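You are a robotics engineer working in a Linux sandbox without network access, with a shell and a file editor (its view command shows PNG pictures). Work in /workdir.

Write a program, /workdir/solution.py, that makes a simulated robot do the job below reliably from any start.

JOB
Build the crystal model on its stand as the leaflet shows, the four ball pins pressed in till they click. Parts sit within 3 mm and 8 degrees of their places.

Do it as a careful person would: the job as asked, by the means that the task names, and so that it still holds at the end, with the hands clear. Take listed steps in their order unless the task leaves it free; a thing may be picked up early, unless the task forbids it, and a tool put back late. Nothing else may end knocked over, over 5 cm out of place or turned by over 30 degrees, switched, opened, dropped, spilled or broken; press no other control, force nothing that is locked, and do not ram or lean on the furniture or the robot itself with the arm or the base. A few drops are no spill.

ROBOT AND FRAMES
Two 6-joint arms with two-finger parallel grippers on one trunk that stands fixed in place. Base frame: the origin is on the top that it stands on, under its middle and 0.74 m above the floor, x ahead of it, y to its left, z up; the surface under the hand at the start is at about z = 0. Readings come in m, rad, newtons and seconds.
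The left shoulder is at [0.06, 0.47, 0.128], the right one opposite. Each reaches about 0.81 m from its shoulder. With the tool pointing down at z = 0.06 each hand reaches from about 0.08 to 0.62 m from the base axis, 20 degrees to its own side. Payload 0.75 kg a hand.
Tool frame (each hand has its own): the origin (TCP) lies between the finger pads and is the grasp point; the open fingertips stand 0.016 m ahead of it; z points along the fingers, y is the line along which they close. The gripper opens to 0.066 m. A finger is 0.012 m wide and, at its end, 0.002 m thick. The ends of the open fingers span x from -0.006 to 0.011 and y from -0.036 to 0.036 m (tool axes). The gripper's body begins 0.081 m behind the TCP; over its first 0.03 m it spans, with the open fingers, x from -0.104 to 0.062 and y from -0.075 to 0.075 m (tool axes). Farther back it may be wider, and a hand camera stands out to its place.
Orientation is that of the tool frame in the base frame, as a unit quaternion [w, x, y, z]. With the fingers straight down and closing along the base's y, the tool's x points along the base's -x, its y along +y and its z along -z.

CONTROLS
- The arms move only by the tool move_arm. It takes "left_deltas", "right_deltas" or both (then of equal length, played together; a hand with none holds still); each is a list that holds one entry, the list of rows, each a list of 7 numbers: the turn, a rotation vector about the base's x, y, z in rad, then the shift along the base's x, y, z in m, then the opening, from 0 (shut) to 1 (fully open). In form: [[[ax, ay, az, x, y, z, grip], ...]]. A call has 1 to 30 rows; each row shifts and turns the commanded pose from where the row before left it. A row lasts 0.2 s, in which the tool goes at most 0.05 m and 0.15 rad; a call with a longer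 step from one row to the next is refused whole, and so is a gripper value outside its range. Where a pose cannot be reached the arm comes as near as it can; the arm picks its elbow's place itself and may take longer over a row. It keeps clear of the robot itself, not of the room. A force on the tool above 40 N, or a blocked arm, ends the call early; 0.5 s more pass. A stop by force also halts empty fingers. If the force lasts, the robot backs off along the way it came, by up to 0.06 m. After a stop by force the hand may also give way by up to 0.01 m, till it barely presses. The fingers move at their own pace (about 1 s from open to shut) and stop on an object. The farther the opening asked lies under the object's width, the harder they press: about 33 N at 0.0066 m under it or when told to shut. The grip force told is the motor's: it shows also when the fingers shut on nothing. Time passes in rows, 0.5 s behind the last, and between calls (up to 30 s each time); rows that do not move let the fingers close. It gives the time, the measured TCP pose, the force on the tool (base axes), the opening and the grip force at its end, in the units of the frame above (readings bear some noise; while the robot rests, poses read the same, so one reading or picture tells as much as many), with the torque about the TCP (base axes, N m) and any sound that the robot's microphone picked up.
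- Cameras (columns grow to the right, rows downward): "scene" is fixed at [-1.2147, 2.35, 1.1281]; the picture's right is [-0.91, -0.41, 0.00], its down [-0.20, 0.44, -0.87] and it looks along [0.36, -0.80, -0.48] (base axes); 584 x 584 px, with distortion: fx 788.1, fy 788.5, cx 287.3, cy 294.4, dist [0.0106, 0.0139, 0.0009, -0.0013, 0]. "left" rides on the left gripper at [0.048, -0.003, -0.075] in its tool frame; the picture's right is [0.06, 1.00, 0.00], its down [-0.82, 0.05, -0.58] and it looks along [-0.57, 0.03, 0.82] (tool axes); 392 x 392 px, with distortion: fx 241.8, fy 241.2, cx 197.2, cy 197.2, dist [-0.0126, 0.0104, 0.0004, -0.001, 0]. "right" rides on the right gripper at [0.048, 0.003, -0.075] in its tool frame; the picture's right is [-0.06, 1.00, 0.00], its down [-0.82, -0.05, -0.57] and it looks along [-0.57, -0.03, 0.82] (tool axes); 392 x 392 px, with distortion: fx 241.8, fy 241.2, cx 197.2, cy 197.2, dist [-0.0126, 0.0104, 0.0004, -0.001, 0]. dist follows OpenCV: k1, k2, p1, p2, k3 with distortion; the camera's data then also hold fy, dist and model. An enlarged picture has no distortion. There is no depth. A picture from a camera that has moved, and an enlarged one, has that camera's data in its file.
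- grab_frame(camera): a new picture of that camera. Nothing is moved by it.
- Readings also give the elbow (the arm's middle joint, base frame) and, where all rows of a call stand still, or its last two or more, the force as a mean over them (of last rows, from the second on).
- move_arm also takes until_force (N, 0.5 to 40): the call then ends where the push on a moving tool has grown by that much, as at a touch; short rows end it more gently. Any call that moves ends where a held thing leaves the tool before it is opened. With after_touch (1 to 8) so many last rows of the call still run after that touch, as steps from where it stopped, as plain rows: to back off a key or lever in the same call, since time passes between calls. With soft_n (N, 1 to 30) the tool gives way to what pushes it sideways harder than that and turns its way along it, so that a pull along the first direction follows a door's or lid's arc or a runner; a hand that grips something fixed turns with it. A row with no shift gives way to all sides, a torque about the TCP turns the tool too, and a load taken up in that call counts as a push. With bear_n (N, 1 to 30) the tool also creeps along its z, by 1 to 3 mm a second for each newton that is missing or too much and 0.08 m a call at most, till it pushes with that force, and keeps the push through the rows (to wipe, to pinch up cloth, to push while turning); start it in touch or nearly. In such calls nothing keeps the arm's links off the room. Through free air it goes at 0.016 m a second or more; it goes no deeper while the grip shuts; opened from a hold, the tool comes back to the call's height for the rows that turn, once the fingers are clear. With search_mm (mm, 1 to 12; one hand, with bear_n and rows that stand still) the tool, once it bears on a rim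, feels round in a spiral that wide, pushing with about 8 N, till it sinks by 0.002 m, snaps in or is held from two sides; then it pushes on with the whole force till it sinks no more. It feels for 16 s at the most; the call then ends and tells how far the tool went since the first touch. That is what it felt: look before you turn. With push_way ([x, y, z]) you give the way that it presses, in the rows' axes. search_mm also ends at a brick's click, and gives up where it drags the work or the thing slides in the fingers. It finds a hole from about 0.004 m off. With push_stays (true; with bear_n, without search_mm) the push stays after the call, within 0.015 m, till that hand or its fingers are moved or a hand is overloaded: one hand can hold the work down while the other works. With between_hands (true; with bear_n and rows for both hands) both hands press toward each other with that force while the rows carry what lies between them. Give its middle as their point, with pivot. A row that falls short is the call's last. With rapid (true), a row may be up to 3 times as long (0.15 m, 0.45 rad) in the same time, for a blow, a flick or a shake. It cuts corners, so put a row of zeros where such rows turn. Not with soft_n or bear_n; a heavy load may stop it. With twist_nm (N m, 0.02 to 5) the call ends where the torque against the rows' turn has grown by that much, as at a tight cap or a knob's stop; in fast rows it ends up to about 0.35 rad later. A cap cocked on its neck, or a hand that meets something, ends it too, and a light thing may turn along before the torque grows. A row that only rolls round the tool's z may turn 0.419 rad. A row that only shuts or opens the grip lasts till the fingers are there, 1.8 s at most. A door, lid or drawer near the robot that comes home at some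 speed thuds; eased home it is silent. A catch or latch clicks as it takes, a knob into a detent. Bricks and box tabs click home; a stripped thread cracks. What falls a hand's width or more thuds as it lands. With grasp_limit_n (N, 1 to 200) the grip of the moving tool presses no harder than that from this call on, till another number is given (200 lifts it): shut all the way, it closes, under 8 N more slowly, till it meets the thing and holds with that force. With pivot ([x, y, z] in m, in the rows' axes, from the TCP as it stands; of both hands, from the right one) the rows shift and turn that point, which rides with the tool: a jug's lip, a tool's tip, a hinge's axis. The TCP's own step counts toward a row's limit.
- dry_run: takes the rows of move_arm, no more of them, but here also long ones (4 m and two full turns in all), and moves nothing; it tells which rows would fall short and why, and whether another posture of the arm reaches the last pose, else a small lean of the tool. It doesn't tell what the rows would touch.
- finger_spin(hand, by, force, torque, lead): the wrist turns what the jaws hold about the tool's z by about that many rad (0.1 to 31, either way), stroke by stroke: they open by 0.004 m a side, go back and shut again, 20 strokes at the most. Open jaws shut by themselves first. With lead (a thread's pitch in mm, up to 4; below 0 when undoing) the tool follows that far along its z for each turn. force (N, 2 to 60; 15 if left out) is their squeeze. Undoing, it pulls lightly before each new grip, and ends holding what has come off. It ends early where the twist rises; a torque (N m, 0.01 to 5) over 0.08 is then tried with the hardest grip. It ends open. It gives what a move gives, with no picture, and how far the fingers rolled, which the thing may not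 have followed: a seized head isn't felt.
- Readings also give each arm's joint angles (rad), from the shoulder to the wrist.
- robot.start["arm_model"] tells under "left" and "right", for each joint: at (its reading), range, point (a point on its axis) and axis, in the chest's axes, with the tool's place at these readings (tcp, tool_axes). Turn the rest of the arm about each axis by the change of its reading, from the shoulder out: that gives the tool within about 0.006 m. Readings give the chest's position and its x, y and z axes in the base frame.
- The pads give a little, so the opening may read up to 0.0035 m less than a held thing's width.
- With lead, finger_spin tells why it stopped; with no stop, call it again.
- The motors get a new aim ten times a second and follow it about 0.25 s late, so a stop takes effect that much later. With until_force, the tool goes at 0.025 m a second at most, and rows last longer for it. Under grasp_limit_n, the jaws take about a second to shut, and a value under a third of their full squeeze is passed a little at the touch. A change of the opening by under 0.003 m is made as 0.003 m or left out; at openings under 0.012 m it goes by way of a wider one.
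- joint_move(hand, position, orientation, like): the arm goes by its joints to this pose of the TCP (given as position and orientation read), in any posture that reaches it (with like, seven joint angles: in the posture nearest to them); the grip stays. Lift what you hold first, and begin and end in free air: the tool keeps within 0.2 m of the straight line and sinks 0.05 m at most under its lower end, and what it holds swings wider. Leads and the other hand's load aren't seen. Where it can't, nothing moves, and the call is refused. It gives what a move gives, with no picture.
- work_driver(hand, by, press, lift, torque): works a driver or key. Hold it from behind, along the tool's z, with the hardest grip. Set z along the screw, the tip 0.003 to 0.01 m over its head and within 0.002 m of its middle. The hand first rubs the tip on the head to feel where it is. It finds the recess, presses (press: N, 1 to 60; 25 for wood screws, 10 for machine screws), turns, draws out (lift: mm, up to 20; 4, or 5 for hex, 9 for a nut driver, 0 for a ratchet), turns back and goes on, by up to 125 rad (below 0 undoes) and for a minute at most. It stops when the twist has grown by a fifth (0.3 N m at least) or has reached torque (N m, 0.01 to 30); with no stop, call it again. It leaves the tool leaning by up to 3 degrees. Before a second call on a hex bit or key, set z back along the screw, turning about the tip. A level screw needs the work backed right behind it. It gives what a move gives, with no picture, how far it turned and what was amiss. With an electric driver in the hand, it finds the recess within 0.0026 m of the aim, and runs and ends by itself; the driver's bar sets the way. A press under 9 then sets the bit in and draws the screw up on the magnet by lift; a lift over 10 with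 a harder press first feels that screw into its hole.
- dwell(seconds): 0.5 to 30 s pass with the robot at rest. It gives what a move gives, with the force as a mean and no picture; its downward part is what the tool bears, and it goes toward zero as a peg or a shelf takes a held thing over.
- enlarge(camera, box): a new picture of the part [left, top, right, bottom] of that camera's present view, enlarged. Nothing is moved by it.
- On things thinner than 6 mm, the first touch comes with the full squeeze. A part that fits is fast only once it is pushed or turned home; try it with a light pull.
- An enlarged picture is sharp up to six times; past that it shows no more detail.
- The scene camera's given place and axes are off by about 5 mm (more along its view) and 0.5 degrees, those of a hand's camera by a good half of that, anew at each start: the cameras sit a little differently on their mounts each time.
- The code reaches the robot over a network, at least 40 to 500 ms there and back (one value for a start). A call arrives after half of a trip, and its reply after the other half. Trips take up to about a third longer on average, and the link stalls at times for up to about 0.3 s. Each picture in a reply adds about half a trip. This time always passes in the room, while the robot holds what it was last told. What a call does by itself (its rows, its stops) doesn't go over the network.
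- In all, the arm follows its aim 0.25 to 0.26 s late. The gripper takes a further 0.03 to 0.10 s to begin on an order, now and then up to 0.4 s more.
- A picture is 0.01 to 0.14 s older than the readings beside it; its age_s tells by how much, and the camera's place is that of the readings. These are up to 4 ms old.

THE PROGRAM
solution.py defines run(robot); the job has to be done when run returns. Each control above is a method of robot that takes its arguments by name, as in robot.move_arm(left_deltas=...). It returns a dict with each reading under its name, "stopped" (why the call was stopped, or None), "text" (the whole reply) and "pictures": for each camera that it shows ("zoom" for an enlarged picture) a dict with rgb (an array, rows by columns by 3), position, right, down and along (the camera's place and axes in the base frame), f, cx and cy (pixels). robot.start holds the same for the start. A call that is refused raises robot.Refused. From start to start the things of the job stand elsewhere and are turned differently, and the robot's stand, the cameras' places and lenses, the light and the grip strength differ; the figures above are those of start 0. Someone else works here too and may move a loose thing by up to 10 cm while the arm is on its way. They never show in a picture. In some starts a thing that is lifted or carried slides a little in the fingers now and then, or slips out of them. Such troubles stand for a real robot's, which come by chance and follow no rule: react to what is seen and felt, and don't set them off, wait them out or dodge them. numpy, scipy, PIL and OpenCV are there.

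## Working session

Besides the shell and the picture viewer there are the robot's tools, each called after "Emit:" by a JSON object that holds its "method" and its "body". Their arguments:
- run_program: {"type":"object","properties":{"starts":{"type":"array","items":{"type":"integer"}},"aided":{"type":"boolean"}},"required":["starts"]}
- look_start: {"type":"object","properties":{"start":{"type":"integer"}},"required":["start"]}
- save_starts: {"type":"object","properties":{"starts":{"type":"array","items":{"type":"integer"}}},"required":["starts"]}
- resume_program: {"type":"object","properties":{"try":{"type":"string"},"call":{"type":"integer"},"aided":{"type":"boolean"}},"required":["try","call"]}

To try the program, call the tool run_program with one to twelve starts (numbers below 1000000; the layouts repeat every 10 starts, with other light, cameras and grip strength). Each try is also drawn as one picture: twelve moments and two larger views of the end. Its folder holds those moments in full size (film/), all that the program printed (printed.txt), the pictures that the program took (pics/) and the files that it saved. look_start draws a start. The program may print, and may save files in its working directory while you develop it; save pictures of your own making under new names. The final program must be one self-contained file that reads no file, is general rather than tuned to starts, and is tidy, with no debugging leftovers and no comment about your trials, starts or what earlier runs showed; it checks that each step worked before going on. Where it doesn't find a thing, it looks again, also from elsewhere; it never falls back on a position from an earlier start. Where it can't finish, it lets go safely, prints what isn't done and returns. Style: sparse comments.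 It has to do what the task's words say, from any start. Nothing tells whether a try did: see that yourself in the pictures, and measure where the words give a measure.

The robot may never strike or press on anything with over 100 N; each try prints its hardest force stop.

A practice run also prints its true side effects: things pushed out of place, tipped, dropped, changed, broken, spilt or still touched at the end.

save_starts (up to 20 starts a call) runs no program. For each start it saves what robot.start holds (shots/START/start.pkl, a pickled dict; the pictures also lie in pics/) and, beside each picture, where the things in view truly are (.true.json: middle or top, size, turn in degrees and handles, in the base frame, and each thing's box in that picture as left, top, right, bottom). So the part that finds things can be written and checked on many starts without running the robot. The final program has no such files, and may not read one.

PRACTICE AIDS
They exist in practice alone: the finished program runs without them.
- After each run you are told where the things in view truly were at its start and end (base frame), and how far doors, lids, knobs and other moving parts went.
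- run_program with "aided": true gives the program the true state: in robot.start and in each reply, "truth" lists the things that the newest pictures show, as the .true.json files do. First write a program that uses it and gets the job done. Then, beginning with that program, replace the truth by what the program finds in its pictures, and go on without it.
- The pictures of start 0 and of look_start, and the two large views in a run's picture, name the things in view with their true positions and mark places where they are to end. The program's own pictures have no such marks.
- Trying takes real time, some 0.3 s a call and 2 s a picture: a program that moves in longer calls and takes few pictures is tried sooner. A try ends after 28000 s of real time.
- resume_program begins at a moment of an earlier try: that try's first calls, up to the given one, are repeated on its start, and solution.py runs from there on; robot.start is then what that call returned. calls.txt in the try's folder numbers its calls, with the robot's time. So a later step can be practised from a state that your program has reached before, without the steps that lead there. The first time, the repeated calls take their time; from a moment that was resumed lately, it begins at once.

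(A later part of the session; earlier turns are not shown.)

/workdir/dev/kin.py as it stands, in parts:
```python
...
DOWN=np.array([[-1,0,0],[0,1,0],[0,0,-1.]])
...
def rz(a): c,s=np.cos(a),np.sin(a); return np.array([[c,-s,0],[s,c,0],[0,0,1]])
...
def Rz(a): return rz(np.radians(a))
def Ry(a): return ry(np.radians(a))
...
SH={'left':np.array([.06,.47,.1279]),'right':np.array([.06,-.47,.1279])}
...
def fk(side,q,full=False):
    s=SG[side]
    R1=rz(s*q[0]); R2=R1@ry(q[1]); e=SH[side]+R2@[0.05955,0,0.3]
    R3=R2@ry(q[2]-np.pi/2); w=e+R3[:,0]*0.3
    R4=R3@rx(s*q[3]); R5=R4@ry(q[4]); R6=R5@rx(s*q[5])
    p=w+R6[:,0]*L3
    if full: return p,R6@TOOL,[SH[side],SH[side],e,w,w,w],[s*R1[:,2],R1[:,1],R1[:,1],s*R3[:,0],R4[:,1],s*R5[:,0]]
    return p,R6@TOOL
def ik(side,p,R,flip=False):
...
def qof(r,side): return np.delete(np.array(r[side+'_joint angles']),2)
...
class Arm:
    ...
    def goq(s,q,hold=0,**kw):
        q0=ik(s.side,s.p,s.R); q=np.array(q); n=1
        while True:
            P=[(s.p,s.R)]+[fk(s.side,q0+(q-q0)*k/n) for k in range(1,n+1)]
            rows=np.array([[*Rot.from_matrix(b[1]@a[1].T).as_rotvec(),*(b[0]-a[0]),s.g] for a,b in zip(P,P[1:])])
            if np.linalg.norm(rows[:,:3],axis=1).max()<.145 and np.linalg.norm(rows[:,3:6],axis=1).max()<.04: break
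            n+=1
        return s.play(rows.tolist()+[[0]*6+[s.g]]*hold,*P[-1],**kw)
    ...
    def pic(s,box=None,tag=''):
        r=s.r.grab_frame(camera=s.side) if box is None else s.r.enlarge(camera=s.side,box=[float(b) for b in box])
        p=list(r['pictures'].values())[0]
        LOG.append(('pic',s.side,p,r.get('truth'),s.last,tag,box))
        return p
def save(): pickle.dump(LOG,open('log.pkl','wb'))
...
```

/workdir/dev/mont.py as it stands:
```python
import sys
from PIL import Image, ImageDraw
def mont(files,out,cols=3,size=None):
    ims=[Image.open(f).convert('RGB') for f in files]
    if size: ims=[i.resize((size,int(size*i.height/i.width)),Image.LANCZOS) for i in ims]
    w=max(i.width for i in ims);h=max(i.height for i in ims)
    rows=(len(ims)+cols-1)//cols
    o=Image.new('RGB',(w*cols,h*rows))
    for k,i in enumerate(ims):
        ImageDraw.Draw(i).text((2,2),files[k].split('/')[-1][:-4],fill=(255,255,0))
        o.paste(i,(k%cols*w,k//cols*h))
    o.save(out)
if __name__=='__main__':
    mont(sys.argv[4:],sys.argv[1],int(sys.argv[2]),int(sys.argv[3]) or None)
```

Emit:
{"method": "run_program", "body": {"starts": [0,4], "aided": true}}

```text
start 0: the program ran to its end; ended at 327 s after 252 calls; force stops 0; side effects: none; picture: runs/005_start0/film.png
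truly, at the start (base frame, m): crystal model stand middle [0.304, 0.068, 0.075], turned 99.0 degrees; green bead middle [0.069, 0.31, 0.016], turned 148.0 degrees; green bead middle [0.231, 0.428, 0.025], turned -65.0 degrees; green bead middle [0.382, 0.257, 0.025], turned -173.0 degrees; red bead middle [0.273, 0.278, 0.023], turned -146.0 degrees; green bead middle [0.289, 0.382, 0.025], turned -72.0 degrees; green bead middle [0.278, 0.171, 0.017], turned 127.0 degrees; green bead middle [0.424, 0.419, 0.025], turned -177.0 degrees; green bead middle [0.438, 0.36, 0.025], turned 71.0 degrees; red bead middle [0.435, 0.253, 0.023], turned -136.0 degrees; grey spindle bead middle [0.499, 0.363, 0.036], turned 85.0 degrees; black spacer tube middle [0.255, -0.16, 0.039], turned -90.0 degrees; black spacer tube middle [0.315, -0.16, 0.039], turned -90.0 degrees; black spacer tube middle [0.375, -0.16, 0.039], turned -90.0 degrees; black spacer tube middle [0.435, -0.16, 0.039], turned -90.0 degrees; white square frame middle [0.4, -0.295, 0.021], turned -90.0 degrees
truly, at the end (base frame, m): crystal model stand middle [0.304, 0.068, 0.075], turned 99.0 degrees; green bead middle [0.069, 0.31, 0.016], turned 148.0 degrees; green bead middle [0.191, 0.229, 0.016], turned 47.0 degrees; green bead middle [0.231, 0.428, 0.025], turned -65.0 degrees; green bead middle [0.382, 0.257, 0.025], turned -173.0 degrees; red bead middle [0.273, 0.278, 0.023], turned -146.0 degrees; green bead middle [0.289, 0.382, 0.025], turned -72.0 degrees; green bead middle [0.278, 0.171, 0.017], turned 127.0 degrees; green bead middle [0.424, 0.419, 0.025], turned -177.0 degrees; green bead middle [0.438, 0.36, 0.025], turned 71.0 degrees; red bead middle [0.435, 0.253, 0.023], turned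 -136.0 degrees; grey spindle bead middle [0.499, 0.363, 0.036], turned 85.0 degrees; black spacer tube middle [0.255, -0.16, 0.039], turned -90.0 degrees; black spacer tube middle [0.315, -0.16, 0.039], turned -90.0 degrees; black spacer tube middle [0.375, -0.16, 0.039], turned -90.0 degrees; black spacer tube middle [0.435, -0.16, 0.039], turned -90.0 degrees
[ 1.01388369 -0.25097196  1.95440013 -0.04198868  0.82842251  2.69059841]

start 4: the program ran to its end; ended at 322 s after 252 calls; force stops 0; side effects: none; picture: runs/005_start4/film.png
truly, at the start (base frame, m): crystal model stand middle [0.355, 0.057, 0.075], turned 33.0 degrees; green bead middle [0.101, 0.23, 0.016], turned 64.0 degrees; green bead middle [0.277, 0.42, 0.025], turned 5.0 degrees; green bead middle [0.26, 0.247, 0.025], turned -90.0 degrees; green bead middle [0.489, 0.355, 0.025], turned 93.0 degrees; green bead middle [0.442, 0.216, 0.025], turned -96.0 degrees; green bead middle [0.325, 0.247, 0.025], turned -90.0 degrees; green bead middle [0.476, 0.435, 0.025], turned 81.0 degrees; green bead middle [0.479, 0.296, 0.025], turned -79.0 degrees; red bead middle [0.306, 0.479, 0.014], turned -4.0 degrees; grey spindle bead middle [0.366, 0.302, 0.045], turned -27.0 degrees; black spacer tube middle [0.255, -0.16, 0.039], turned -90.0 degrees; black spacer tube middle [0.315, -0.16, 0.039], turned -90.0 degrees; black spacer tube middle [0.375, -0.16, 0.039], turned -90.0 degrees; black spacer tube middle [0.435, -0.16, 0.039], turned -90.0 degrees; white square frame middle [0.402, -0.295, 0.021], turned -90.0 degrees
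truly, at the end (base frame, m): crystal model stand middle [0.355, 0.057, 0.075], turned 33.0 degrees; green bead middle [0.101, 0.23, 0.016], turned 64.0 degrees; green bead middle [0.277, 0.42, 0.025], turned 5.0 degrees; green bead middle [0.26, 0.247, 0.025], turned -90.0 degrees; green bead middle [0.489, 0.355, 0.025], turned 93.0 degrees; red bead middle [0.26, 0.309, 0.023], turned -90.0 degrees; green bead middle [0.442, 0.216, 0.025], turned -96.0 degrees; green bead middle [0.325, 0.247, 0.025], turned -90.0 degrees; green bead middle [0.476, 0.435, 0.025], turned 81.0 degrees; green bead middle [0.479, 0.296, 0.025], turned -79.0 degrees; red bead middle [0.306, 0.479, 0.014], turned -4.0 degrees; grey spindle bead middle [0.366, 0.302, 0.045], turned -27.0 degrees; black spacer tube middle [0.255, -0.16, 0.039], turned -90.0 degrees; black spacer tube middle [0.315, -0.16, 0.039], turned -90.0 degrees; black spacer tube middle [0.375, -0.16, 0.039], turned -90.0 degrees; black spacer tube middle [0.435, -0.16, 0.039], turned -90.0 degrees
[ 0.89614048 -0.12512737  1.82753334  0.04957459  0.82988998  2.53224071]
```

```bash
cd /workdir; ls runs; du -sh runs; df -h .
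```

```text
002_start1
003_start0
004_start0
004_start1
004_start2
004_start3
005_start0
005_start4
214M	runs
Filesystem      Size  Used Avail Use% Mounted on
/dev/vda        252G  1.6G   80G   2% /
```

```bash
cd /workdir/dev; cat > t2.py <<'EOF'
from kin import *
import cv2
from scipy.optimize import least_squares
np.set_printoptions(precision=2,suppress=True,linewidth=200)
def camR(p): return np.array([p['right'],p['down'],p['along']]).T
for s in (0,4):
    L=[l for l in pickle.load(open(f'../runs/005_start{s}/log.pkl','rb')) if l[0]=='pic']
    out=[]
    for l in L:
        if l[5]!='glob': continue
        p=l[2]; T=[t for t in l[3] if 'box' in t and t['name'] in('green bead','red bead') and min(t['box'])>2 and max(t['box'])<390]
        if len(T)<5: continue
        X=np.array([t['centre'] for t in T]); U=np.array([[(t['box'][0]+t['box'][2])/2,(t['box'][1]+t['box'][3])/2] for t in T])
        R0=camR(p); tcp=np.array(l[4]['left_position'])
        def f(x):
            D=Rot.from_rotvec(x[:3]).as_matrix(); c=tcp+D@(p['position']-tcp)+x[3:]
            Y=(X-c)@(D@R0); u=Y[:,:2]/Y[:,2:]; r2=(u**2).sum(1,keepdims=True); u=u*(1+p['dist'][0]*r2+p['dist'][1]*r2**2)
            return (u*[p['f'],p['fy']]+[p['cx'],p['cy']]-U).ravel()
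        r=least_squares(f,np.zeros(6),loss='soft_l1'); x=r.x; q=qof(l[4],'left'); Rt=fk('left',q)[1]; Ra=rz(-q[0])
        if len(out)<14: print(q,'rot(tool)',np.degrees(x[:3]@Rt),'rot(arm)',np.degrees(x[:3]@Ra),'dp(arm)',(x[3:]@Ra*1000).round(0),r.fun.std().round(2),len(T))
        out.append(x)
    for j in range(6):
        B=[l for l in L if l[5]!='glob' and l[5][1]==j]
        g=lambda l: cv2.cvtColor(l[2]['rgb'],cv2.COLOR_RGB2GRAY)
        pts=cv2.goodFeaturesToTrack(g(B[3]),40,.05,15)
        print('joint',j,'q mrad',np.array([qof(l[4],'left')[j]-qof(B[3][4],'left')[j] for l in B])*1000)
    cv2.imwrite(f'../v/b{s}.png',np.hstack([L[43][2]['rgb'],L[3][2]['rgb']])[...,::-1])
EOF
python3 t2.py; cd ..; python3 dev/mont.py v/a.png 2 0 v/b0.png v/b4.png
```

```text
joint 0 q mrad [ 19.  13.  10.   0.  -7.  -7. -14. -14.  -4.  -2.   5.   8.  20.   3.]
joint 1 q mrad [ 14.  14.  12.   0. -17. -30. -47. -49. -47. -31. -14.   0.  12.  -3.]
joint 2 q mrad [ 21.  19.  14.   0.  -9. -19. -32. -32. -18. -12.   3.   8.  17.   7.]
joint 3 q mrad [ 26.  12.  12.   0.  -6. -21. -35. -21. -20.  -9.   3.  15.  28.  -9.]
joint 4 q mrad [ 25.  16.   9.   0.  -7. -19. -31. -31. -21.  -8.   2.  12.  23.  -3.]
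joint 5 q mrad [ 28.  21.   7.   0. -23. -30. -38. -30. -19.  -5.   2.  14.  23.  -7.]
joint 0 q mrad [ 21.  17.  10.   0.  -4. -11. -14. -11.  -5.   0.   5.  10.  17.   2.]
joint 1 q mrad [ 14.  14.  14.   0. -12. -29. -43. -43. -43. -28. -14.   2.  16.  -1.]
joint 2 q mrad [ 19.  19.  12.   0.  -9. -21. -30. -30. -23. -12.   2.   7.  21.   0.]
joint 3 q mrad [ 28.  23.   4.   0.  -7. -19. -35. -23. -10.  -7.  -3.   9.  18.   2.]
joint 4 q mrad [ 13.  14.   7.   0. -17. -24. -29. -31. -20. -17.   6.   7.  23.   4.]
joint 5 q mrad [ 26.  17.   9.   0. -11. -26. -37. -28. -18.  -5.  -2.  17.  31.   0.]
```

View /workdir/v/a.png

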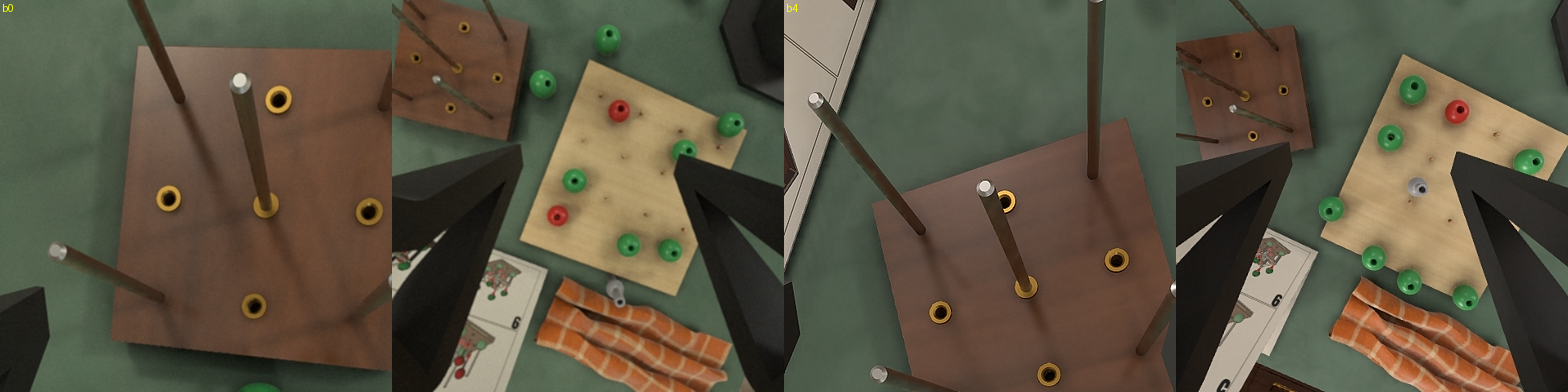

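```bash
cd /workdir/dev; cat > t2.py <<'EOF'
from kin import *
import cv2
from scipy import ndimage as ndi
from scipy.optimize import least_squares
np.set_printoptions(precision=2,suppress=True,linewidth=200)
def camR(p): return np.array([p['right'],p['down'],p['along']]).T
def blobs(rgb):
    f=cv2.GaussianBlur(rgb.astype(np.float32),(0,0),.8)+8; out=[]
    for name,m in (('green bead',f[...,1]/np.maximum(f[...,0],f[...,2]*.9)>1.6),('red bead',f[...,0]/f[...,1]>2.3)):
        m=ndi.binary_fill_holes(cv2.morphologyEx(m.astype(np.uint8),cv2.MORPH_CLOSE,np.ones((3,3))))
        for c in cv2.findContours(m.astype(np.uint8),cv2.RETR_EXTERNAL,cv2.CHAIN_APPROX_NONE)[0]:
            if len(c)<30: continue
            h=cv2.convexHull(c); e=cv2.fitEllipse(h); A=cv2.contourArea(h)
            if A>.93*np.pi/4*e[1][0]*e[1][1] and e[1][0]>.72*e[1][1] and c.min()>1 and c.max()<390: out.append((name,np.array(e[0]),e[1][0]/2))
    return out
ALL={}
for s in (0,4):
    L=[l for l in pickle.load(open(f'../runs/005_start{s}/log.pkl','rb')) if l[0]=='pic']
    print(L[3][3][:2])
    TR={(t['name'],tuple(t['centre'])) for l in L for t in l[3]}
    out=[]
    for l in L:
        if l[5]!='glob': continue
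        p=l[2]; B=blobs(p['rgb']);R0=camR(p); tcp=np.array(l[4]['left_position'])
        def pr(X,x=np.zeros(6)):
            D=Rot.from_rotvec(x[:3]).as_matrix(); c=tcp+D@(p['position']-tcp)+x[3:]
            Y=(X-c)@(D@R0); u=Y[:,:2]/Y[:,2:]; r2=(u**2).sum(1,keepdims=True); u=u*(1+p['dist'][0]*r2+p['dist'][1]*r2**2)
            return u*[p['f'],p['fy']]+[p['cx'],p['cy']]
        X=[];U=[]
        for n,u,r in B:
            C=np.array([c for m,c in TR if m==n]); d=np.linalg.norm(pr(C)-u,axis=1)
            if d.min()<25 and r>.85*(.017 if n[0]=='g' else .015)*p['f']/((C[d.argmin()]-p['position'])@R0[:,2]): X.append(C[d.argmin()]);U.append(u)
        if len(X)<5: continue
        X=np.array(X);U=np.array(U)
        r=least_squares(lambda x:(pr(X,x)-U).ravel(),np.zeros(6),loss='soft_l1',f_scale=.5); x=r.x; q=qof(l[4],'left'); Rt=fk('left',q)[1]; Ra=rz(-q[0])
        if len(out)<16: print(q,'rot(tool)',np.degrees(x[:3]@Rt),'rot(arm)',np.degrees(x[:3]@Ra),'dp(arm)',(x[3:]@Ra*1000).round(0),r.fun.std().round(2),len(X))
        out.append((q,p,X,U,tcp))
    ALL[s]=out
pickle.dump(ALL,open('glob.pkl','wb'))
EOF
python3 t2.py
```

```text
[{'name': 'crystal model stand', 'centre': [0.304, 0.068, 0.075], 'size': [0.15, 0.15, 0.151], 'yaw': 99.0, 'tilt': 0, 'foot_top_z': [0.0, 0.151]}, {'name': 'green bead', 'centre': [0.069, 0.31, 0.016], 'size': [0.034, 0.034, 0.032], 'yaw': 148.0, 'tilt': 0, 'foot_top_z': [0.0, 0.032]}]
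[ 0.07 -0.01  1.75  0.62  1.62  1.33] rot(tool) [-1.29  3.15 -3.26] rot(arm) [-2.26  3.61  2.01] dp(arm) [5. 3. 6.] 0.43 5
[ 0.38 -0.15  1.73  0.39  1.49  1.88] rot(tool) [-2.31  2.43 -3.6 ] rot(arm) [-3.26  2.63  2.57] dp(arm) [1. 6. 5.] 0.28 6
[ 0.26 -0.48  2.14  0.48  1.17  2.19] rot(tool) [-2.57  1.64 -4.24] rot(arm) [-4.06  2.31  2.33] dp(arm) [-0.  5.  2.] 0.3 6
[ 0.31 -0.34  1.91  0.32  1.27  2.9 ] rot(tool) [-3.39 -1.63 -4.58] rot(arm) [-4.13  3.37  2.6 ] dp(arm) [2. 8. 0.] 0.45 7
[ 0.52 -0.06  1.65  0.21  1.42  2.58] rot(tool) [-3.89  0.08 -4.19] rot(arm) [-3.87  2.7   3.23] dp(arm) [ 0. 10.  3.] 0.27 5
[ 1.15  0.17  1.46 -0.51  1.84 -1.02] rot(tool) [ 2.47 -1.16 -3.34] rot(arm) [-1.05 -0.54  4.15] dp(arm) [-13.  -1.   1.] 0.17 5
[ 1.22 -0.04  1.71 -0.57  1.63 -1.35] rot(tool) [ 2.05 -1.86 -3.92] rot(arm) [-1.57 -0.86  4.45] dp(arm) [-15.   1.  -0.] 0.23 7
[ 1.23  0.02  1.59 -0.56  1.62 -2.02] rot(tool) [ 0.15 -3.44 -4.07] rot(arm) [-2.65 -0.87  4.54] dp(arm) [-15.   6.   3.] 0.16 7
[ 0.58  0.    1.53 -0.07  1.59 -2.03] rot(tool) [ 0.13 -3.58 -3.82] rot(arm) [-3.23  1.42  3.87] dp(arm) [-8.  7.  2.] 0.31 6
[ 0.98 -0.31  1.93 -0.36  1.28 -2.28] rot(tool) [ 0.67 -2.94 -4.41] rot(arm) [-2.79  0.98  4.44] dp(arm) [-8.  4. -0.] 0.18 6
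[{'name': 'crystal model stand', 'centre': [0.355, 0.057, 0.075], 'size': [0.15, 0.15, 0.151], 'yaw': 33.0, 'tilt': 0, 'foot_top_z': [0.0, 0.151]}, {'name': 'green bead', 'centre': [0.101, 0.23, 0.016], 'size': [0.034, 0.034, 0.032], 'yaw': 64.0, 'tilt': 0, 'foot_top_z': [0.0, 0.032]}]
[0.54 0.23 1.32 0.25 1.88 0.94] rot(tool) [ 5.52  3.32 -3.67] rot(arm) [-4.69 -1.1   5.64] dp(arm) [ 9. -5.  2.] 0.14 5
[0.36 0.23 1.31 0.4  1.92 1.01] rot(tool) [ 5.32  3.04 -3.8 ] rot(arm) [-3.98 -0.57  5.98] dp(arm) [ 9. -4.  0.] 0.21 5
[0.29 0.29 1.23 0.45 2.   0.91] rot(tool) [ 6.57  1.12 -2.75] rot(arm) [-3.6  -2.09  5.89] dp(arm) [ 2. -4. -2.] 0.19 5
[0.44 0.31 1.14 0.33 2.05 0.84] rot(tool) [ 5.6   2.51 -3.25] rot(arm) [-4.17 -0.58  5.52] dp(arm) [10. -4. -1.] 0.12 5
[ 0.07 -0.01  1.75  0.62  1.62  1.33] rot(tool) [ 5.18  3.74 -4.66] rot(arm) [-3.48 -0.51  7.08] dp(arm) [ 6. -1.  2.] 0.16 5
[0.09 0.2  1.46 0.58 1.89 0.84] rot(tool) [ 6.73  0.23 -2.98] rot(arm) [-2.94 -1.7   6.53] dp(arm) [ 2. -3. -2.] 0.19 5
[0.07 0.18 1.53 0.56 1.87 0.62] rot(tool) [ 6.69 -1.15 -3.03] rot(arm) [-2.77 -1.75  6.68] dp(arm) [ 3. -3. -2.] 0.18 5
[-0.04  0.15  1.58  0.58  1.91  0.32] rot(tool) [ 6.05 -3.3  -2.7 ] rot(arm) [-2.53 -1.93  6.68] dp(arm) [ 3. -2. -3.] 0.15 5
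```

```bash
cd /workdir/dev; cat > t3.py <<'EOF'
from kin import *
import cv2,sys
from scipy import ndimage as ndi
from scipy.optimize import least_squares
np.set_printoptions(precision=2,suppress=True,linewidth=200)
exec(open('t2.py').read().split('ALL={}')[0])
ALL=pickle.load(open('glob.pkl','rb'))
def grav(side,q):
    p,R,P,A=fk(side,q,True); g=np.array([0,0,-9.81])
    pts=[(2,P[1]*.3+P[2]*.7,.79),(3,P[2]*.55+P[3]*.45,.8),(6,P[3]+R[:,2]*.1-R[:,0]*.022,.75)]
    return np.array([sum(m*np.cross(x-P[j],g)@A[j] for n,x,m in pts if j<n) for j in range(6)])
for s in (0,4):
    L=[l for l in pickle.load(open(f'../runs/005_start{s}/log.pkl','rb')) if l[0]=='pic' and l[5]=='glob']
    TR={(t['name'],tuple(t['centre'])) for l in L for t in l[3]}
    BL=[blobs(l[2]['rgb']) for l in L]
    def cam(q,p,x,G):
        p0,R0=fk('left',q); cp=R0.T@(p['position']-p0); cR=R0.T@camR(p)
        dq=x[:6]+x[12:18]*G+x[18:24]*np.tanh(G/.02)+x[30:36]*np.sin(q)+x[36:42]*np.cos(q)
        p1,R1=fk('left',q+dq); B=Rot.from_rotvec(x[24:27]).as_matrix()
        p1=SH['left']+B@(p1-SH['left'])+x[27:30]; R1=B@R1
        return p1+R1@(cp+x[6:9]),R1@Rot.from_rotvec(x[9:12]).as_matrix()@cR
    def pr(X,p,c,R):
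        Y=(X-c)@R; u=Y[:,:2]/Y[:,2:]; r2=(u**2).sum(1,keepdims=True); u=u*(1+p['dist'][0]*r2+p['dist'][1]*r2**2)
        return u*[p['f'],p['fy']]+[p['cx'],p['cy']]
    D=[(q,p,X,U,grav('left',q)) for q,p,X,U,_ in ALL[s]]
    def fit(groups):
        sig=np.r_[[.1]*6,[.003]*3,[.005]*3,[.01]*3,[.1]*3,[.01]*6,[.02]*3,[.02]*3,[.02]*12]
        idx=np.concatenate([np.arange(6)+6*g for g in groups])
        def f(y):
            x=np.zeros(42);x[idx]=y*sig[idx]
            return np.r_[np.concatenate([(pr(X,p,*cam(q,p,x,G))-U).ravel() for q,p,X,U,G in D]),y*.5]
        r=least_squares(f,np.zeros(len(idx)),loss='soft_l1',max_nfev=30); x=np.zeros(42);x[idx]=r.x*sig[idx]
        print(groups,len(D),len(r.fun),'rms',r.fun[:-len(idx)].std().round(2),'med',np.median(np.abs(r.fun[:-len(idx)])).round(2)); 
        for g in groups: print('   ',g,x[6*g:6*g+6]*1000)
        return x
    x=fit([0,1,2,4])
    D=[]
    for l,B in zip(L,BL):
        q=qof(l[4],'left');p=l[2];G=grav('left',q);c,R=cam(q,p,x,G);X=[];U=[]
        for n,u,r in B:
            C=np.array([c_ for m,c_ in TR if m==n]); d=np.linalg.norm(pr(C,p,c,R)-u,axis=1)
            if d.min()<15 and r>.85*(.017 if n[0]=='g' else .015)*p['f']/((C[d.argmin()]-c)@R[:,2]): X.append(C[d.argmin()]);U.append(u)
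        if X: D.append((q,p,np.array(X),np.array(U),G))
    for g in ([0,1],[0,1,4],[0,1,2],[0,1,2,4],[0,1,2,3,4],[0,1,2,3,4,5,6]): fit(g)
EOF
python3 t3.py
```

```text
[0, 1, 2, 4] 10 144 rms 0.37 med 0.22
    0 [-10.11   5.31   1.84  37.76  36.99  55.82]
    1 [ 0.73 -4.11 -0.   -1.5  -2.71  0.31]
    2 [-0.   -0.59 -1.85  7.43  0.04 22.06]
    4 [-17.22   3.56   0.4    6.32   4.12  -0.68]
[0, 1] 40 334 rms 0.65 med 0.4
    0 [-25.99  -0.23  -9.61  38.41  36.59  43.74]
    1 [ -0.55  -7.19   0.58 -14.39   1.36   0.25]
[0, 1, 4] 40 340 rms 0.36 med 0.23
    0 [-7.88 -5.09 -4.53 37.43 37.15 59.1 ]
    1 [ 0.37 -4.78 -0.6  -2.71 -1.12  0.3 ]
    4 [-8.44 14.    0.32  6.98  4.24  0.05]
[0, 1, 2] 40 340 rms 0.48 med 0.33
    0 [-26.23  30.57  39.87  38.41  37.89  42.57]
    1 [  0.87  -6.39  -2.02 -12.17  -1.63   0.29]
    2 [ -0.    -3.21 -17.15 -15.08   2.74  -0.58]
[0, 1, 2, 4] 40 346 rms 0.35 med 0.22
    0 [-7.79 -0.26 11.63 37.63 37.87 59.18]
    1 [ 0.13 -4.74  0.14 -2.58 -0.93  0.31]
    2 [-0.   -0.57 -5.21  4.61  5.83 -0.03]
    4 [-9.66 12.14  0.31  7.15  4.28  0.76]
[0, 1, 2, 3, 4] 40 352 rms 0.35 med 0.23
    0 [-8.3   0.56  7.99 37.6  37.88 58.72]
    1 [ 0.07 -4.78  0.35 -2.8  -0.88  0.31]
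    2 [ -0.    -0.57  -4.22   5.93   7.18 -16.99]
    3 [ 0.    0.    0.08 -0.21 -0.22  0.94]
    4 [-9.88 12.09  0.33  7.    4.2   1.04]
[0, 1, 2, 3, 4, 5, 6] 40 364 rms 0.35 med 0.22
    0 [-7.97 -1.29 10.46 33.02 35.66 59.6 ]
    1 [-0.04 -4.74  0.43 -2.46 -0.59  0.28]
    2 [  0.    -0.39  -3.32   8.23   9.22 -19.5 ]
    3 [-0.   -0.01  0.1   0.   -0.16  0.78]
    4 [-12.     8.28   0.32   7.63   4.03   0.97]
    5 [ 0.58  0.65 -3.84 -0.95  2.68 -0.24]
    6 [0.29 3.63 1.53 5.14 0.34 0.52]
[0, 1, 2, 4] 8 104 rms 0.22 med 0.17
    0 [-19.5   -6.21  -7.1   69.48 -68.04  62.53]
    1 [-1.65  0.78  0.73 -0.44 -0.95 -0.26]
    2 [  0.     0.64  -1.48  -8.09  11.49 -58.13]
    4 [ -6.82  17.19   0.78 -15.4    3.44  -1.81]
[0, 1] 40 450 rms 2.03 med 1.26
    0 [ -4.05  39.18  -0.75  74.3  -55.52  66.61]
    1 [ -1.58  11.31 -12.38  35.07   6.84  -0.7 ]
[0, 1, 4] 40 456 rms 0.33 med 0.21
    0 [-15.92  -5.07  -7.42  72.91 -71.44  63.63]
    1 [-1.51  0.54  3.5  -1.5  -4.14 -0.44]
    4 [ -8.58  13.67   0.63 -13.87   5.84  -0.64]
[0, 1, 2] 40 456 rms 0.79 med 0.46
    0 [ -5.3  -70.55 -71.41  76.31 -71.92  76.25]
    1 [-4.51  1.25  0.88  3.11  5.62 -0.6 ]
    2 [ -0.     9.06  32.91  64.2  -11.11  15.88]
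[0, 1, 2, 4] 40 462 rms 0.32 med 0.19
    0 [-15.79 -13.93   9.24  72.74 -70.89  64.17]
    1 [-1.37  0.29  3.15 -2.13 -4.27 -0.43]
    2 [  0.     0.68  -4.48   0.47   7.14 -14.82]
    4 [ -8.41  16.09   0.63 -13.35   5.58  -1.44]
[0, 1, 2, 3, 4] 40 468 rms 0.32 med 0.2
    0 [-15.64 -13.71   7.16  72.73 -70.87  64.32]
    1 [-1.41  0.31  3.23 -2.   -4.28 -0.42]
    2 [-0.    0.75 -3.82  1.97  5.74 -3.17]
    3 [ 0.   -0.14  0.07 -0.19  0.14 -0.58]
    4 [ -8.65  15.67   0.62 -13.27   5.59  -1.34]
[0, 1, 2, 3, 4, 5, 6] 40 480 rms 0.28 med 0.18
    0 [-10.47 -16.4    5.68  64.95 -65.41  68.63]
    1 [-1.2   0.39  2.02 -0.8  -2.02 -0.39]
    2 [ -0.     0.95  -3.   -14.36 -12.41 -17.04]
    3 [-0.   -0.16  0.06  0.03  0.24  0.04]
    4 [ -5.62  19.02   0.42 -11.72   6.41  -3.58]
    5 [ 1.74 -1.66 -1.35 -6.21 -3.53  1.33]
    6 [-2.21 -5.53  2.54  8.44  9.85  0.95]
```

```bash
cd /workdir/dev; cat > t4.py <<'EOF'
from kin import *
import cv2
np.set_printoptions(precision=2,suppress=True,linewidth=200)
def camR(p): return np.array([p['right'],p['down'],p['along']]).T
OFF={0:np.array([-7.88,-5.09,-4.53,37.43,37.15,59.1])/1e3,4:np.array([-15.92,-5.07,-7.42,72.91,-71.44,63.63])/1e3}
for s,u0 in ((0,(168,198)),(4,(332,260))):
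    L=[l for l in pickle.load(open(f'../runs/005_start{s}/log.pkl','rb')) if l[0]=='pic']
    M=[]
    for l in L:
        p0,R0=fk('left',qof(l[4],'left')); M.append(np.r_[R0.T@(l[2]['position']-p0),Rot.from_matrix(R0.T@camR(l[2])).as_rotvec()])
    m=np.median(M,0); print(m.round(5).tolist(),np.std(M,0)*1000); cR=Rot.from_rotvec(m[3:]).as_matrix()
    def cam(l):
        R=Rot.from_matrix(camR(l[2])).as_matrix()@cR.T; q=ik('left',l[2]['position']-R@m[:3],R); p,R=fk('left',q+OFF[s]); return p+R@m[:3],R@cR,q
    B0=[l for l in L if l[5]!='glob']; g=lambda l: cv2.cvtColor(l[2]['rgb'],cv2.COLOR_RGB2GRAY).astype(np.float32)
    T=g(B0[3])[u0[1]-16:u0[1]+17,u0[0]-16:u0[0]+17]; X0=None
    for j in range(6):
        o=[]
        for l in [l for l in B0 if l[5][1]==j]:
            c=cv2.matchTemplate(g(l),T,cv2.TM_CCOEFF_NORMED); p=l[2]; cp,R,q=cam(l)
            c0,R0,_=cam(B0[3]); d=R0@[(u0[0]-p['cx'])/p['f'],(u0[1]-p['cy'])/p['f'],1]; X0=c0+d*(0.018-c0[2])/d[2]
            Y=(X0-cp)@R; e=(Y[:2]/Y[2]*p['f']+[p['cx'],p['cy']]-16).astype(int); mk=np.zeros_like(c); mk[e[1]-12:e[1]+12,e[0]-12:e[0]+12]=1
            y,x=np.unravel_index((c*mk).argmax(),c.shape); x=min(x,c.shape[1]-2)
            u=np.array([x+16+.5*(c[y,x-1]-c[y,x+1])/(c[y,x-1]-2*c[y,x]+c[y,x+1]),y+16+.5*(c[y-1,x]-c[y+1,x])/(c[y-1,x]-2*c[y,x]+c[y+1,x])])
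            d=R@[(u[0]-p['cx'])/p['f'],(u[1]-p['cy'])/p['f'],1]; o.append((cp+d*(0.018-cp[2])/d[2]-X0)[:2]*1000)
        o=np.array(o); print(j,o[:,0],'\n ',o[:,1])
EOF
python3 t4.py
```

```text
[0.04787, -0.00297, -0.07525, -0.48972, -0.46264, 1.45895] [0.24 0.23 0.26 1.21 0.97 0.82]
0 [-0.19 -0.08 -0.15 -0.   -0.32 -0.19 -0.19 -0.21 -0.23  0.03  0.02 -0.02  0.13  0.03] 
  [ 0.05  0.09 -0.03  0.    0.04 -0.41 -0.06 -0.09 -0.08 -0.08 -0.25 -0.07  0.07 -0.01]
1 [-0.39 -0.2  -0.17 -0.28 -0.01  0.17  0.25  0.12  0.53  0.03  0.09 -0.42 -0.26 -0.09] 
  [-0.15  0.15  0.07  0.19  0.03 -0.32  0.   -0.29 -0.15 -0.12 -0.12  0.03  0.09 -0.1 ]
2 [-0.17 -0.12 -0.06  0.17  0.12 -0.03 -0.01 -0.1  -0.35 -0.37 -0.06  0.01 -0.16 -0.22] 
  [-0.02 -0.19 -0.   -0.07  0.04 -0.13 -0.17 -0.17  0.02 -0.15 -0.08 -0.11 -0.21  0.09]
3 [-0.11 -0.07 -0.12 -0.05 -0.19  0.05  0.03  0.04  0.06 -0.08 -0.01 -0.29 -0.2   0.01] 
  [-0.09 -0.1  -0.1   0.    0.1  -0.02  0.13 -0.08 -0.07  0.02 -0.23 -0.26 -0.05 -0.19]
4 [-0.22 -0.06  0.02 -0.15  0.18 -0.15  0.18 -0.36 -0.26 -0.11  0.   -0.1  -0.44 -0.18] 
  [-0.22  0.01 -0.01 -0.17 -0.04 -0.   -0.05  0.13 -0.12  0.12 -0.26 -0.2   0.04  0.11]
5 [-0.01 -0.12 -0.18  0.08 -0.05 -0.04 -0.01  0.06 -0.26 -0.1   0.14 -0.04  0.11  0.34] 
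  [-0.03  0.09 -0.03 -0.1   0.17  0.16  0.08 -0.03 -0.04 -0.11 -0.09  0.03 -0.18 -0.04]
[0.0478, -0.00296, -0.07533, -0.49062, -0.46469, 1.45546] [0.22 0.24 0.38 1.62 1.71 0.89]
0 [ 0.3   0.08  0.13 -0.    0.08 -0.41 -0.16 -0.28 -0.01 -0.1   0.15  0.06  0.17 -0.03] 
  [ 0.2   0.13 -0.28 -0.   -0.54 -0.49 -0.26 -0.37 -0.15 -0.42 -0.19 -0.09  0.04 -0.04]
1 [-0.34 -0.13 -0.23 -0.47 -0.35 -0.12 -0.14  0.31  0.28 -0.28 -0.11 -0.14 -0.16 -0.27] 
  [-0.09 -0.   -0.06 -0.15 -0.32 -0.33 -0.3  -0.41 -0.39 -0.21 -0.13 -0.01  0.19 -0.36]
2 [ 0.03  0.23 -0.23 -0.04 -0.36 -0.3  -0.45 -0.2  -0.46 -0.21 -0.09 -0.21 -0.02 -0.05] 
  [ 0.   -0.39 -0.5  -0.21 -0.13  0.02 -0.38 -0.44 -0.07 -0.04 -0.08 -0.22  0.01 -0.58]
3 [-0.54 -0.15 -0.15 -0.01 -0.22 -0.21  0.12 -0.18 -0.19 -0.08 -0.31 -0.45 -0.11 -0.28] 
  [-0.24 -0.25  0.11 -0.15 -0.13 -0.26 -0.08 -0.15 -0.05 -0.34 -0.29 -0.11 -0.02 -0.27]
4 [ 0.18 -0.25 -0.39 -0.18 -0.49 -0.12 -0.45 -0.35 -0.16 -0.35 -0.25 -0.32 -0.05 -0.15] 
  [-0.02 -0.23 -0.2  -0.34 -0.17 -0.06 -0.27 -0.14 -0.24 -0.12 -0.16 -0.26 -0.32 -0.26]
5 [-0.43 -0.56 -0.36 -0.04 -0.4  -0.23 -0.22 -0.15 -0.19 -0.29 -0.51 -0.52 -0.24 -0.38] 
  [-0.3  -0.39 -0.32 -0.1  -0.35 -0.17 -0.29 -0.14 -0.51 -0.28 -0.41 -0.24 -0.33 -0.24]
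```

```bash
cd /workdir; cat >> dev/kin.py <<'EOF'
def boxat(p,X,size):
    Y=(np.array(X)-p['position'])@np.array([p['right'],p['down'],p['along']]).T; u=Y[:2]/Y[2]*p['f']+[p['cx'],p['cy']]; h=min(196,max(33,size/2*p['f']/Y[2]))
    u=np.clip(u,h,392-h); return [u[0]-h,u[1]-h,u[0]+h,u[1]+h]
EOF
cat dev/kin.py - > solution.py <<'EOF'
def run(robot):
    L=Arm(robot,'left'); R=Arm(robot,'right')
    for a in (L,R):
        a.R=DOWN; a.p=a.p+[0,0,.0075]
    def to(a,p,Rm):
        q=ik(a.side,np.array(p),Rm); print(a.side,q.round(2)); a.goq(q,hold=2)
    def shot(a,*T):
        p=a.pic()
        for X,s in T: a.pic(boxat(p,X,s))
    to(R,[0.2,-0.27,0.13],DOWN); shot(R,([.17,-.22,.01],.14),([.27,-.22,.02],.1))
    to(R,[0.42,-0.3,0.13],DOWN); shot(R,([.4,-.295,.02],.15),([.35,-.245,.02],.05))
    to(R,[0.35,-0.28,0.12],Rz(90)@Ry(-35)@DOWN); shot(R,([.315,-.16,.04],.1),([.375,-.16,.069],.04))
    to(R,[0.3,-0.3,0.25],DOWN)
    to(L,[0.3,0.28,0.23],DOWN)
    to(L,[0.29,0.28,0.1],DOWN); shot(L,([.273,.278,.023],.05))
    to(L,[0.3,0.38,0.1],DOWN); shot(L,([.289,.382,.025],.05))
    to(L,[0.42,0.36,0.11],Ry(-30)@DOWN); shot(L,([.499,.363,.036],.1))
    to(L,[0.3,0.22,0.2],Rz(-85)@Ry(-40)@DOWN); shot(L,([.304,.068,.14],.05),([.304,.068,.02],.12),([.304,.068,.08],.22))
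    to(R,[0.3,-0.03,0.3],Rz(90)@Ry(-30)@DOWN)
    to(L,[0.3,0.2,0.3],Rz(-90)@Ry(-55)@DOWN)
    to(R,[0.3,-0.08,0.23],Rz(90)@DOWN); shot(L,([.3,-.08,.29],.24))
    to(R,[0.3,-0.08,0.23],Rz(0)@DOWN); shot(L,([.3,-.08,.29],.24))
    save()
EOF
```

```text
(no output)
```

Emit:
{"method": "run_program", "body": {"starts": [0], "aided": true}}

```text
start 0: the program ran to its end; ended at 52 s after 36 calls; force stops 0; side effects: none; picture: runs/006_start0/film.png
truly, at the start (base frame, m): crystal model stand middle [0.304, 0.068, 0.075], turned 99.0 degrees; green bead middle [0.069, 0.31, 0.016], turned 148.0 degrees; green bead middle [0.231, 0.428, 0.025], turned -65.0 degrees; green bead middle [0.382, 0.257, 0.025], turned -173.0 degrees; red bead middle [0.273, 0.278, 0.023], turned -146.0 degrees; green bead middle [0.289, 0.382, 0.025], turned -72.0 degrees; green bead middle [0.278, 0.171, 0.017], turned 127.0 degrees; green bead middle [0.424, 0.419, 0.025], turned -177.0 degrees; green bead middle [0.438, 0.36, 0.025], turned 71.0 degrees; red bead middle [0.435, 0.253, 0.023], turned -136.0 degrees; grey spindle bead middle [0.499, 0.363, 0.036], turned 85.0 degrees; black spacer tube middle [0.255, -0.16, 0.039], turned -90.0 degrees; black spacer tube middle [0.315, -0.16, 0.039], turned -90.0 degrees; black spacer tube middle [0.375, -0.16, 0.039], turned -90.0 degrees; black spacer tube middle [0.435, -0.16, 0.039], turned -90.0 degrees; white square frame middle [0.4, -0.295, 0.021], turned -90.0 degrees
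truly, at the end (base frame, m): crystal model stand middle [0.304, 0.068, 0.075], turned 99.0 degrees; green bead middle [0.069, 0.31, 0.016], turned 148.0 degrees; green bead middle [0.231, 0.428, 0.025], turned -65.0 degrees; green bead middle [0.382, 0.257, 0.025], turned -173.0 degrees; red bead middle [0.273, 0.278, 0.023], turned -146.0 degrees; green bead middle [0.289, 0.382, 0.025], turned -72.0 degrees; green bead middle [0.278, 0.171, 0.017], turned 127.0 degrees; green bead middle [0.424, 0.419, 0.025], turned -177.0 degrees; green bead middle [0.438, 0.36, 0.025], turned 71.0 degrees; red bead middle [0.435, 0.253, 0.023], turned -136.0 degrees; grey spindle bead middle [0.499, 0.363, 0.036], turned 85.0 degrees; black spacer tube middle [0.255, -0.16, 0.039], turned -90.0 degrees; black spacer tube middle [0.315, -0.16, 0.039], turned -90.0 degrees; black spacer tube middle [0.375, -0.16, 0.039], turned -90.0 degrees; black spacer tube middle [0.435, -0.16, 0.039], turned -90.0 degrees; white square frame middle [0.4, -0.295, 0.021], turned -90.0 degrees
right [ 0.96 -0.32  2.24  0.    1.23  0.96]
right [0.44 0.17 1.68 0.   1.29 0.44]
right [ 0.25 -0.07  2.16  0.71  1.01 -1.69]
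right [ 0.62 -0.21  1.73  0.    1.62  0.62]
left [ 0.67 -0.18  1.76 -0.    1.56  0.67]
left [ 0.69 -0.1   2.13 -0.    1.11  0.69]
left [ 0.36 -0.24  2.27 -0.    1.11  0.36]
left [ 0.4  -0.12  2.22 -0.36  0.59  0.65]
left [ 0.49 -0.29  2.13  0.69  1.   -1.29]
right [ 0.96  0.22  1.13  0.3   1.36 -0.61]
left [ 0.42 -0.32  1.94  0.93  1.2  -1.37]
right [ 1.02  0.36  1.07  0.    1.71 -0.55]
right [1.02 0.36 1.07 0.   1.71 1.02]
```

```bash
cd /workdir; python3 dev/mont.py v/a.png 5 0 runs/006_start0/pics/*zoom.png $(ls runs/006_start0/pics/*left.png | tail -1); python3 -c "
import pickle
L=pickle.load(open('runs/006_start0/log.pkl','rb'))
print({str(t) for l in L if l[0]=='pic' and l[3] for t in l[3] if 'pin' in t['name']})"
```

```text
{"{'name': 'grey spindle bead', 'centre': [0.499, 0.363, 0.036], 'size': [0.024, 0.024, 0.073], 'yaw': 85.0, 'tilt': 0, 'foot_top_z': [0.0, 0.073]}"}
```

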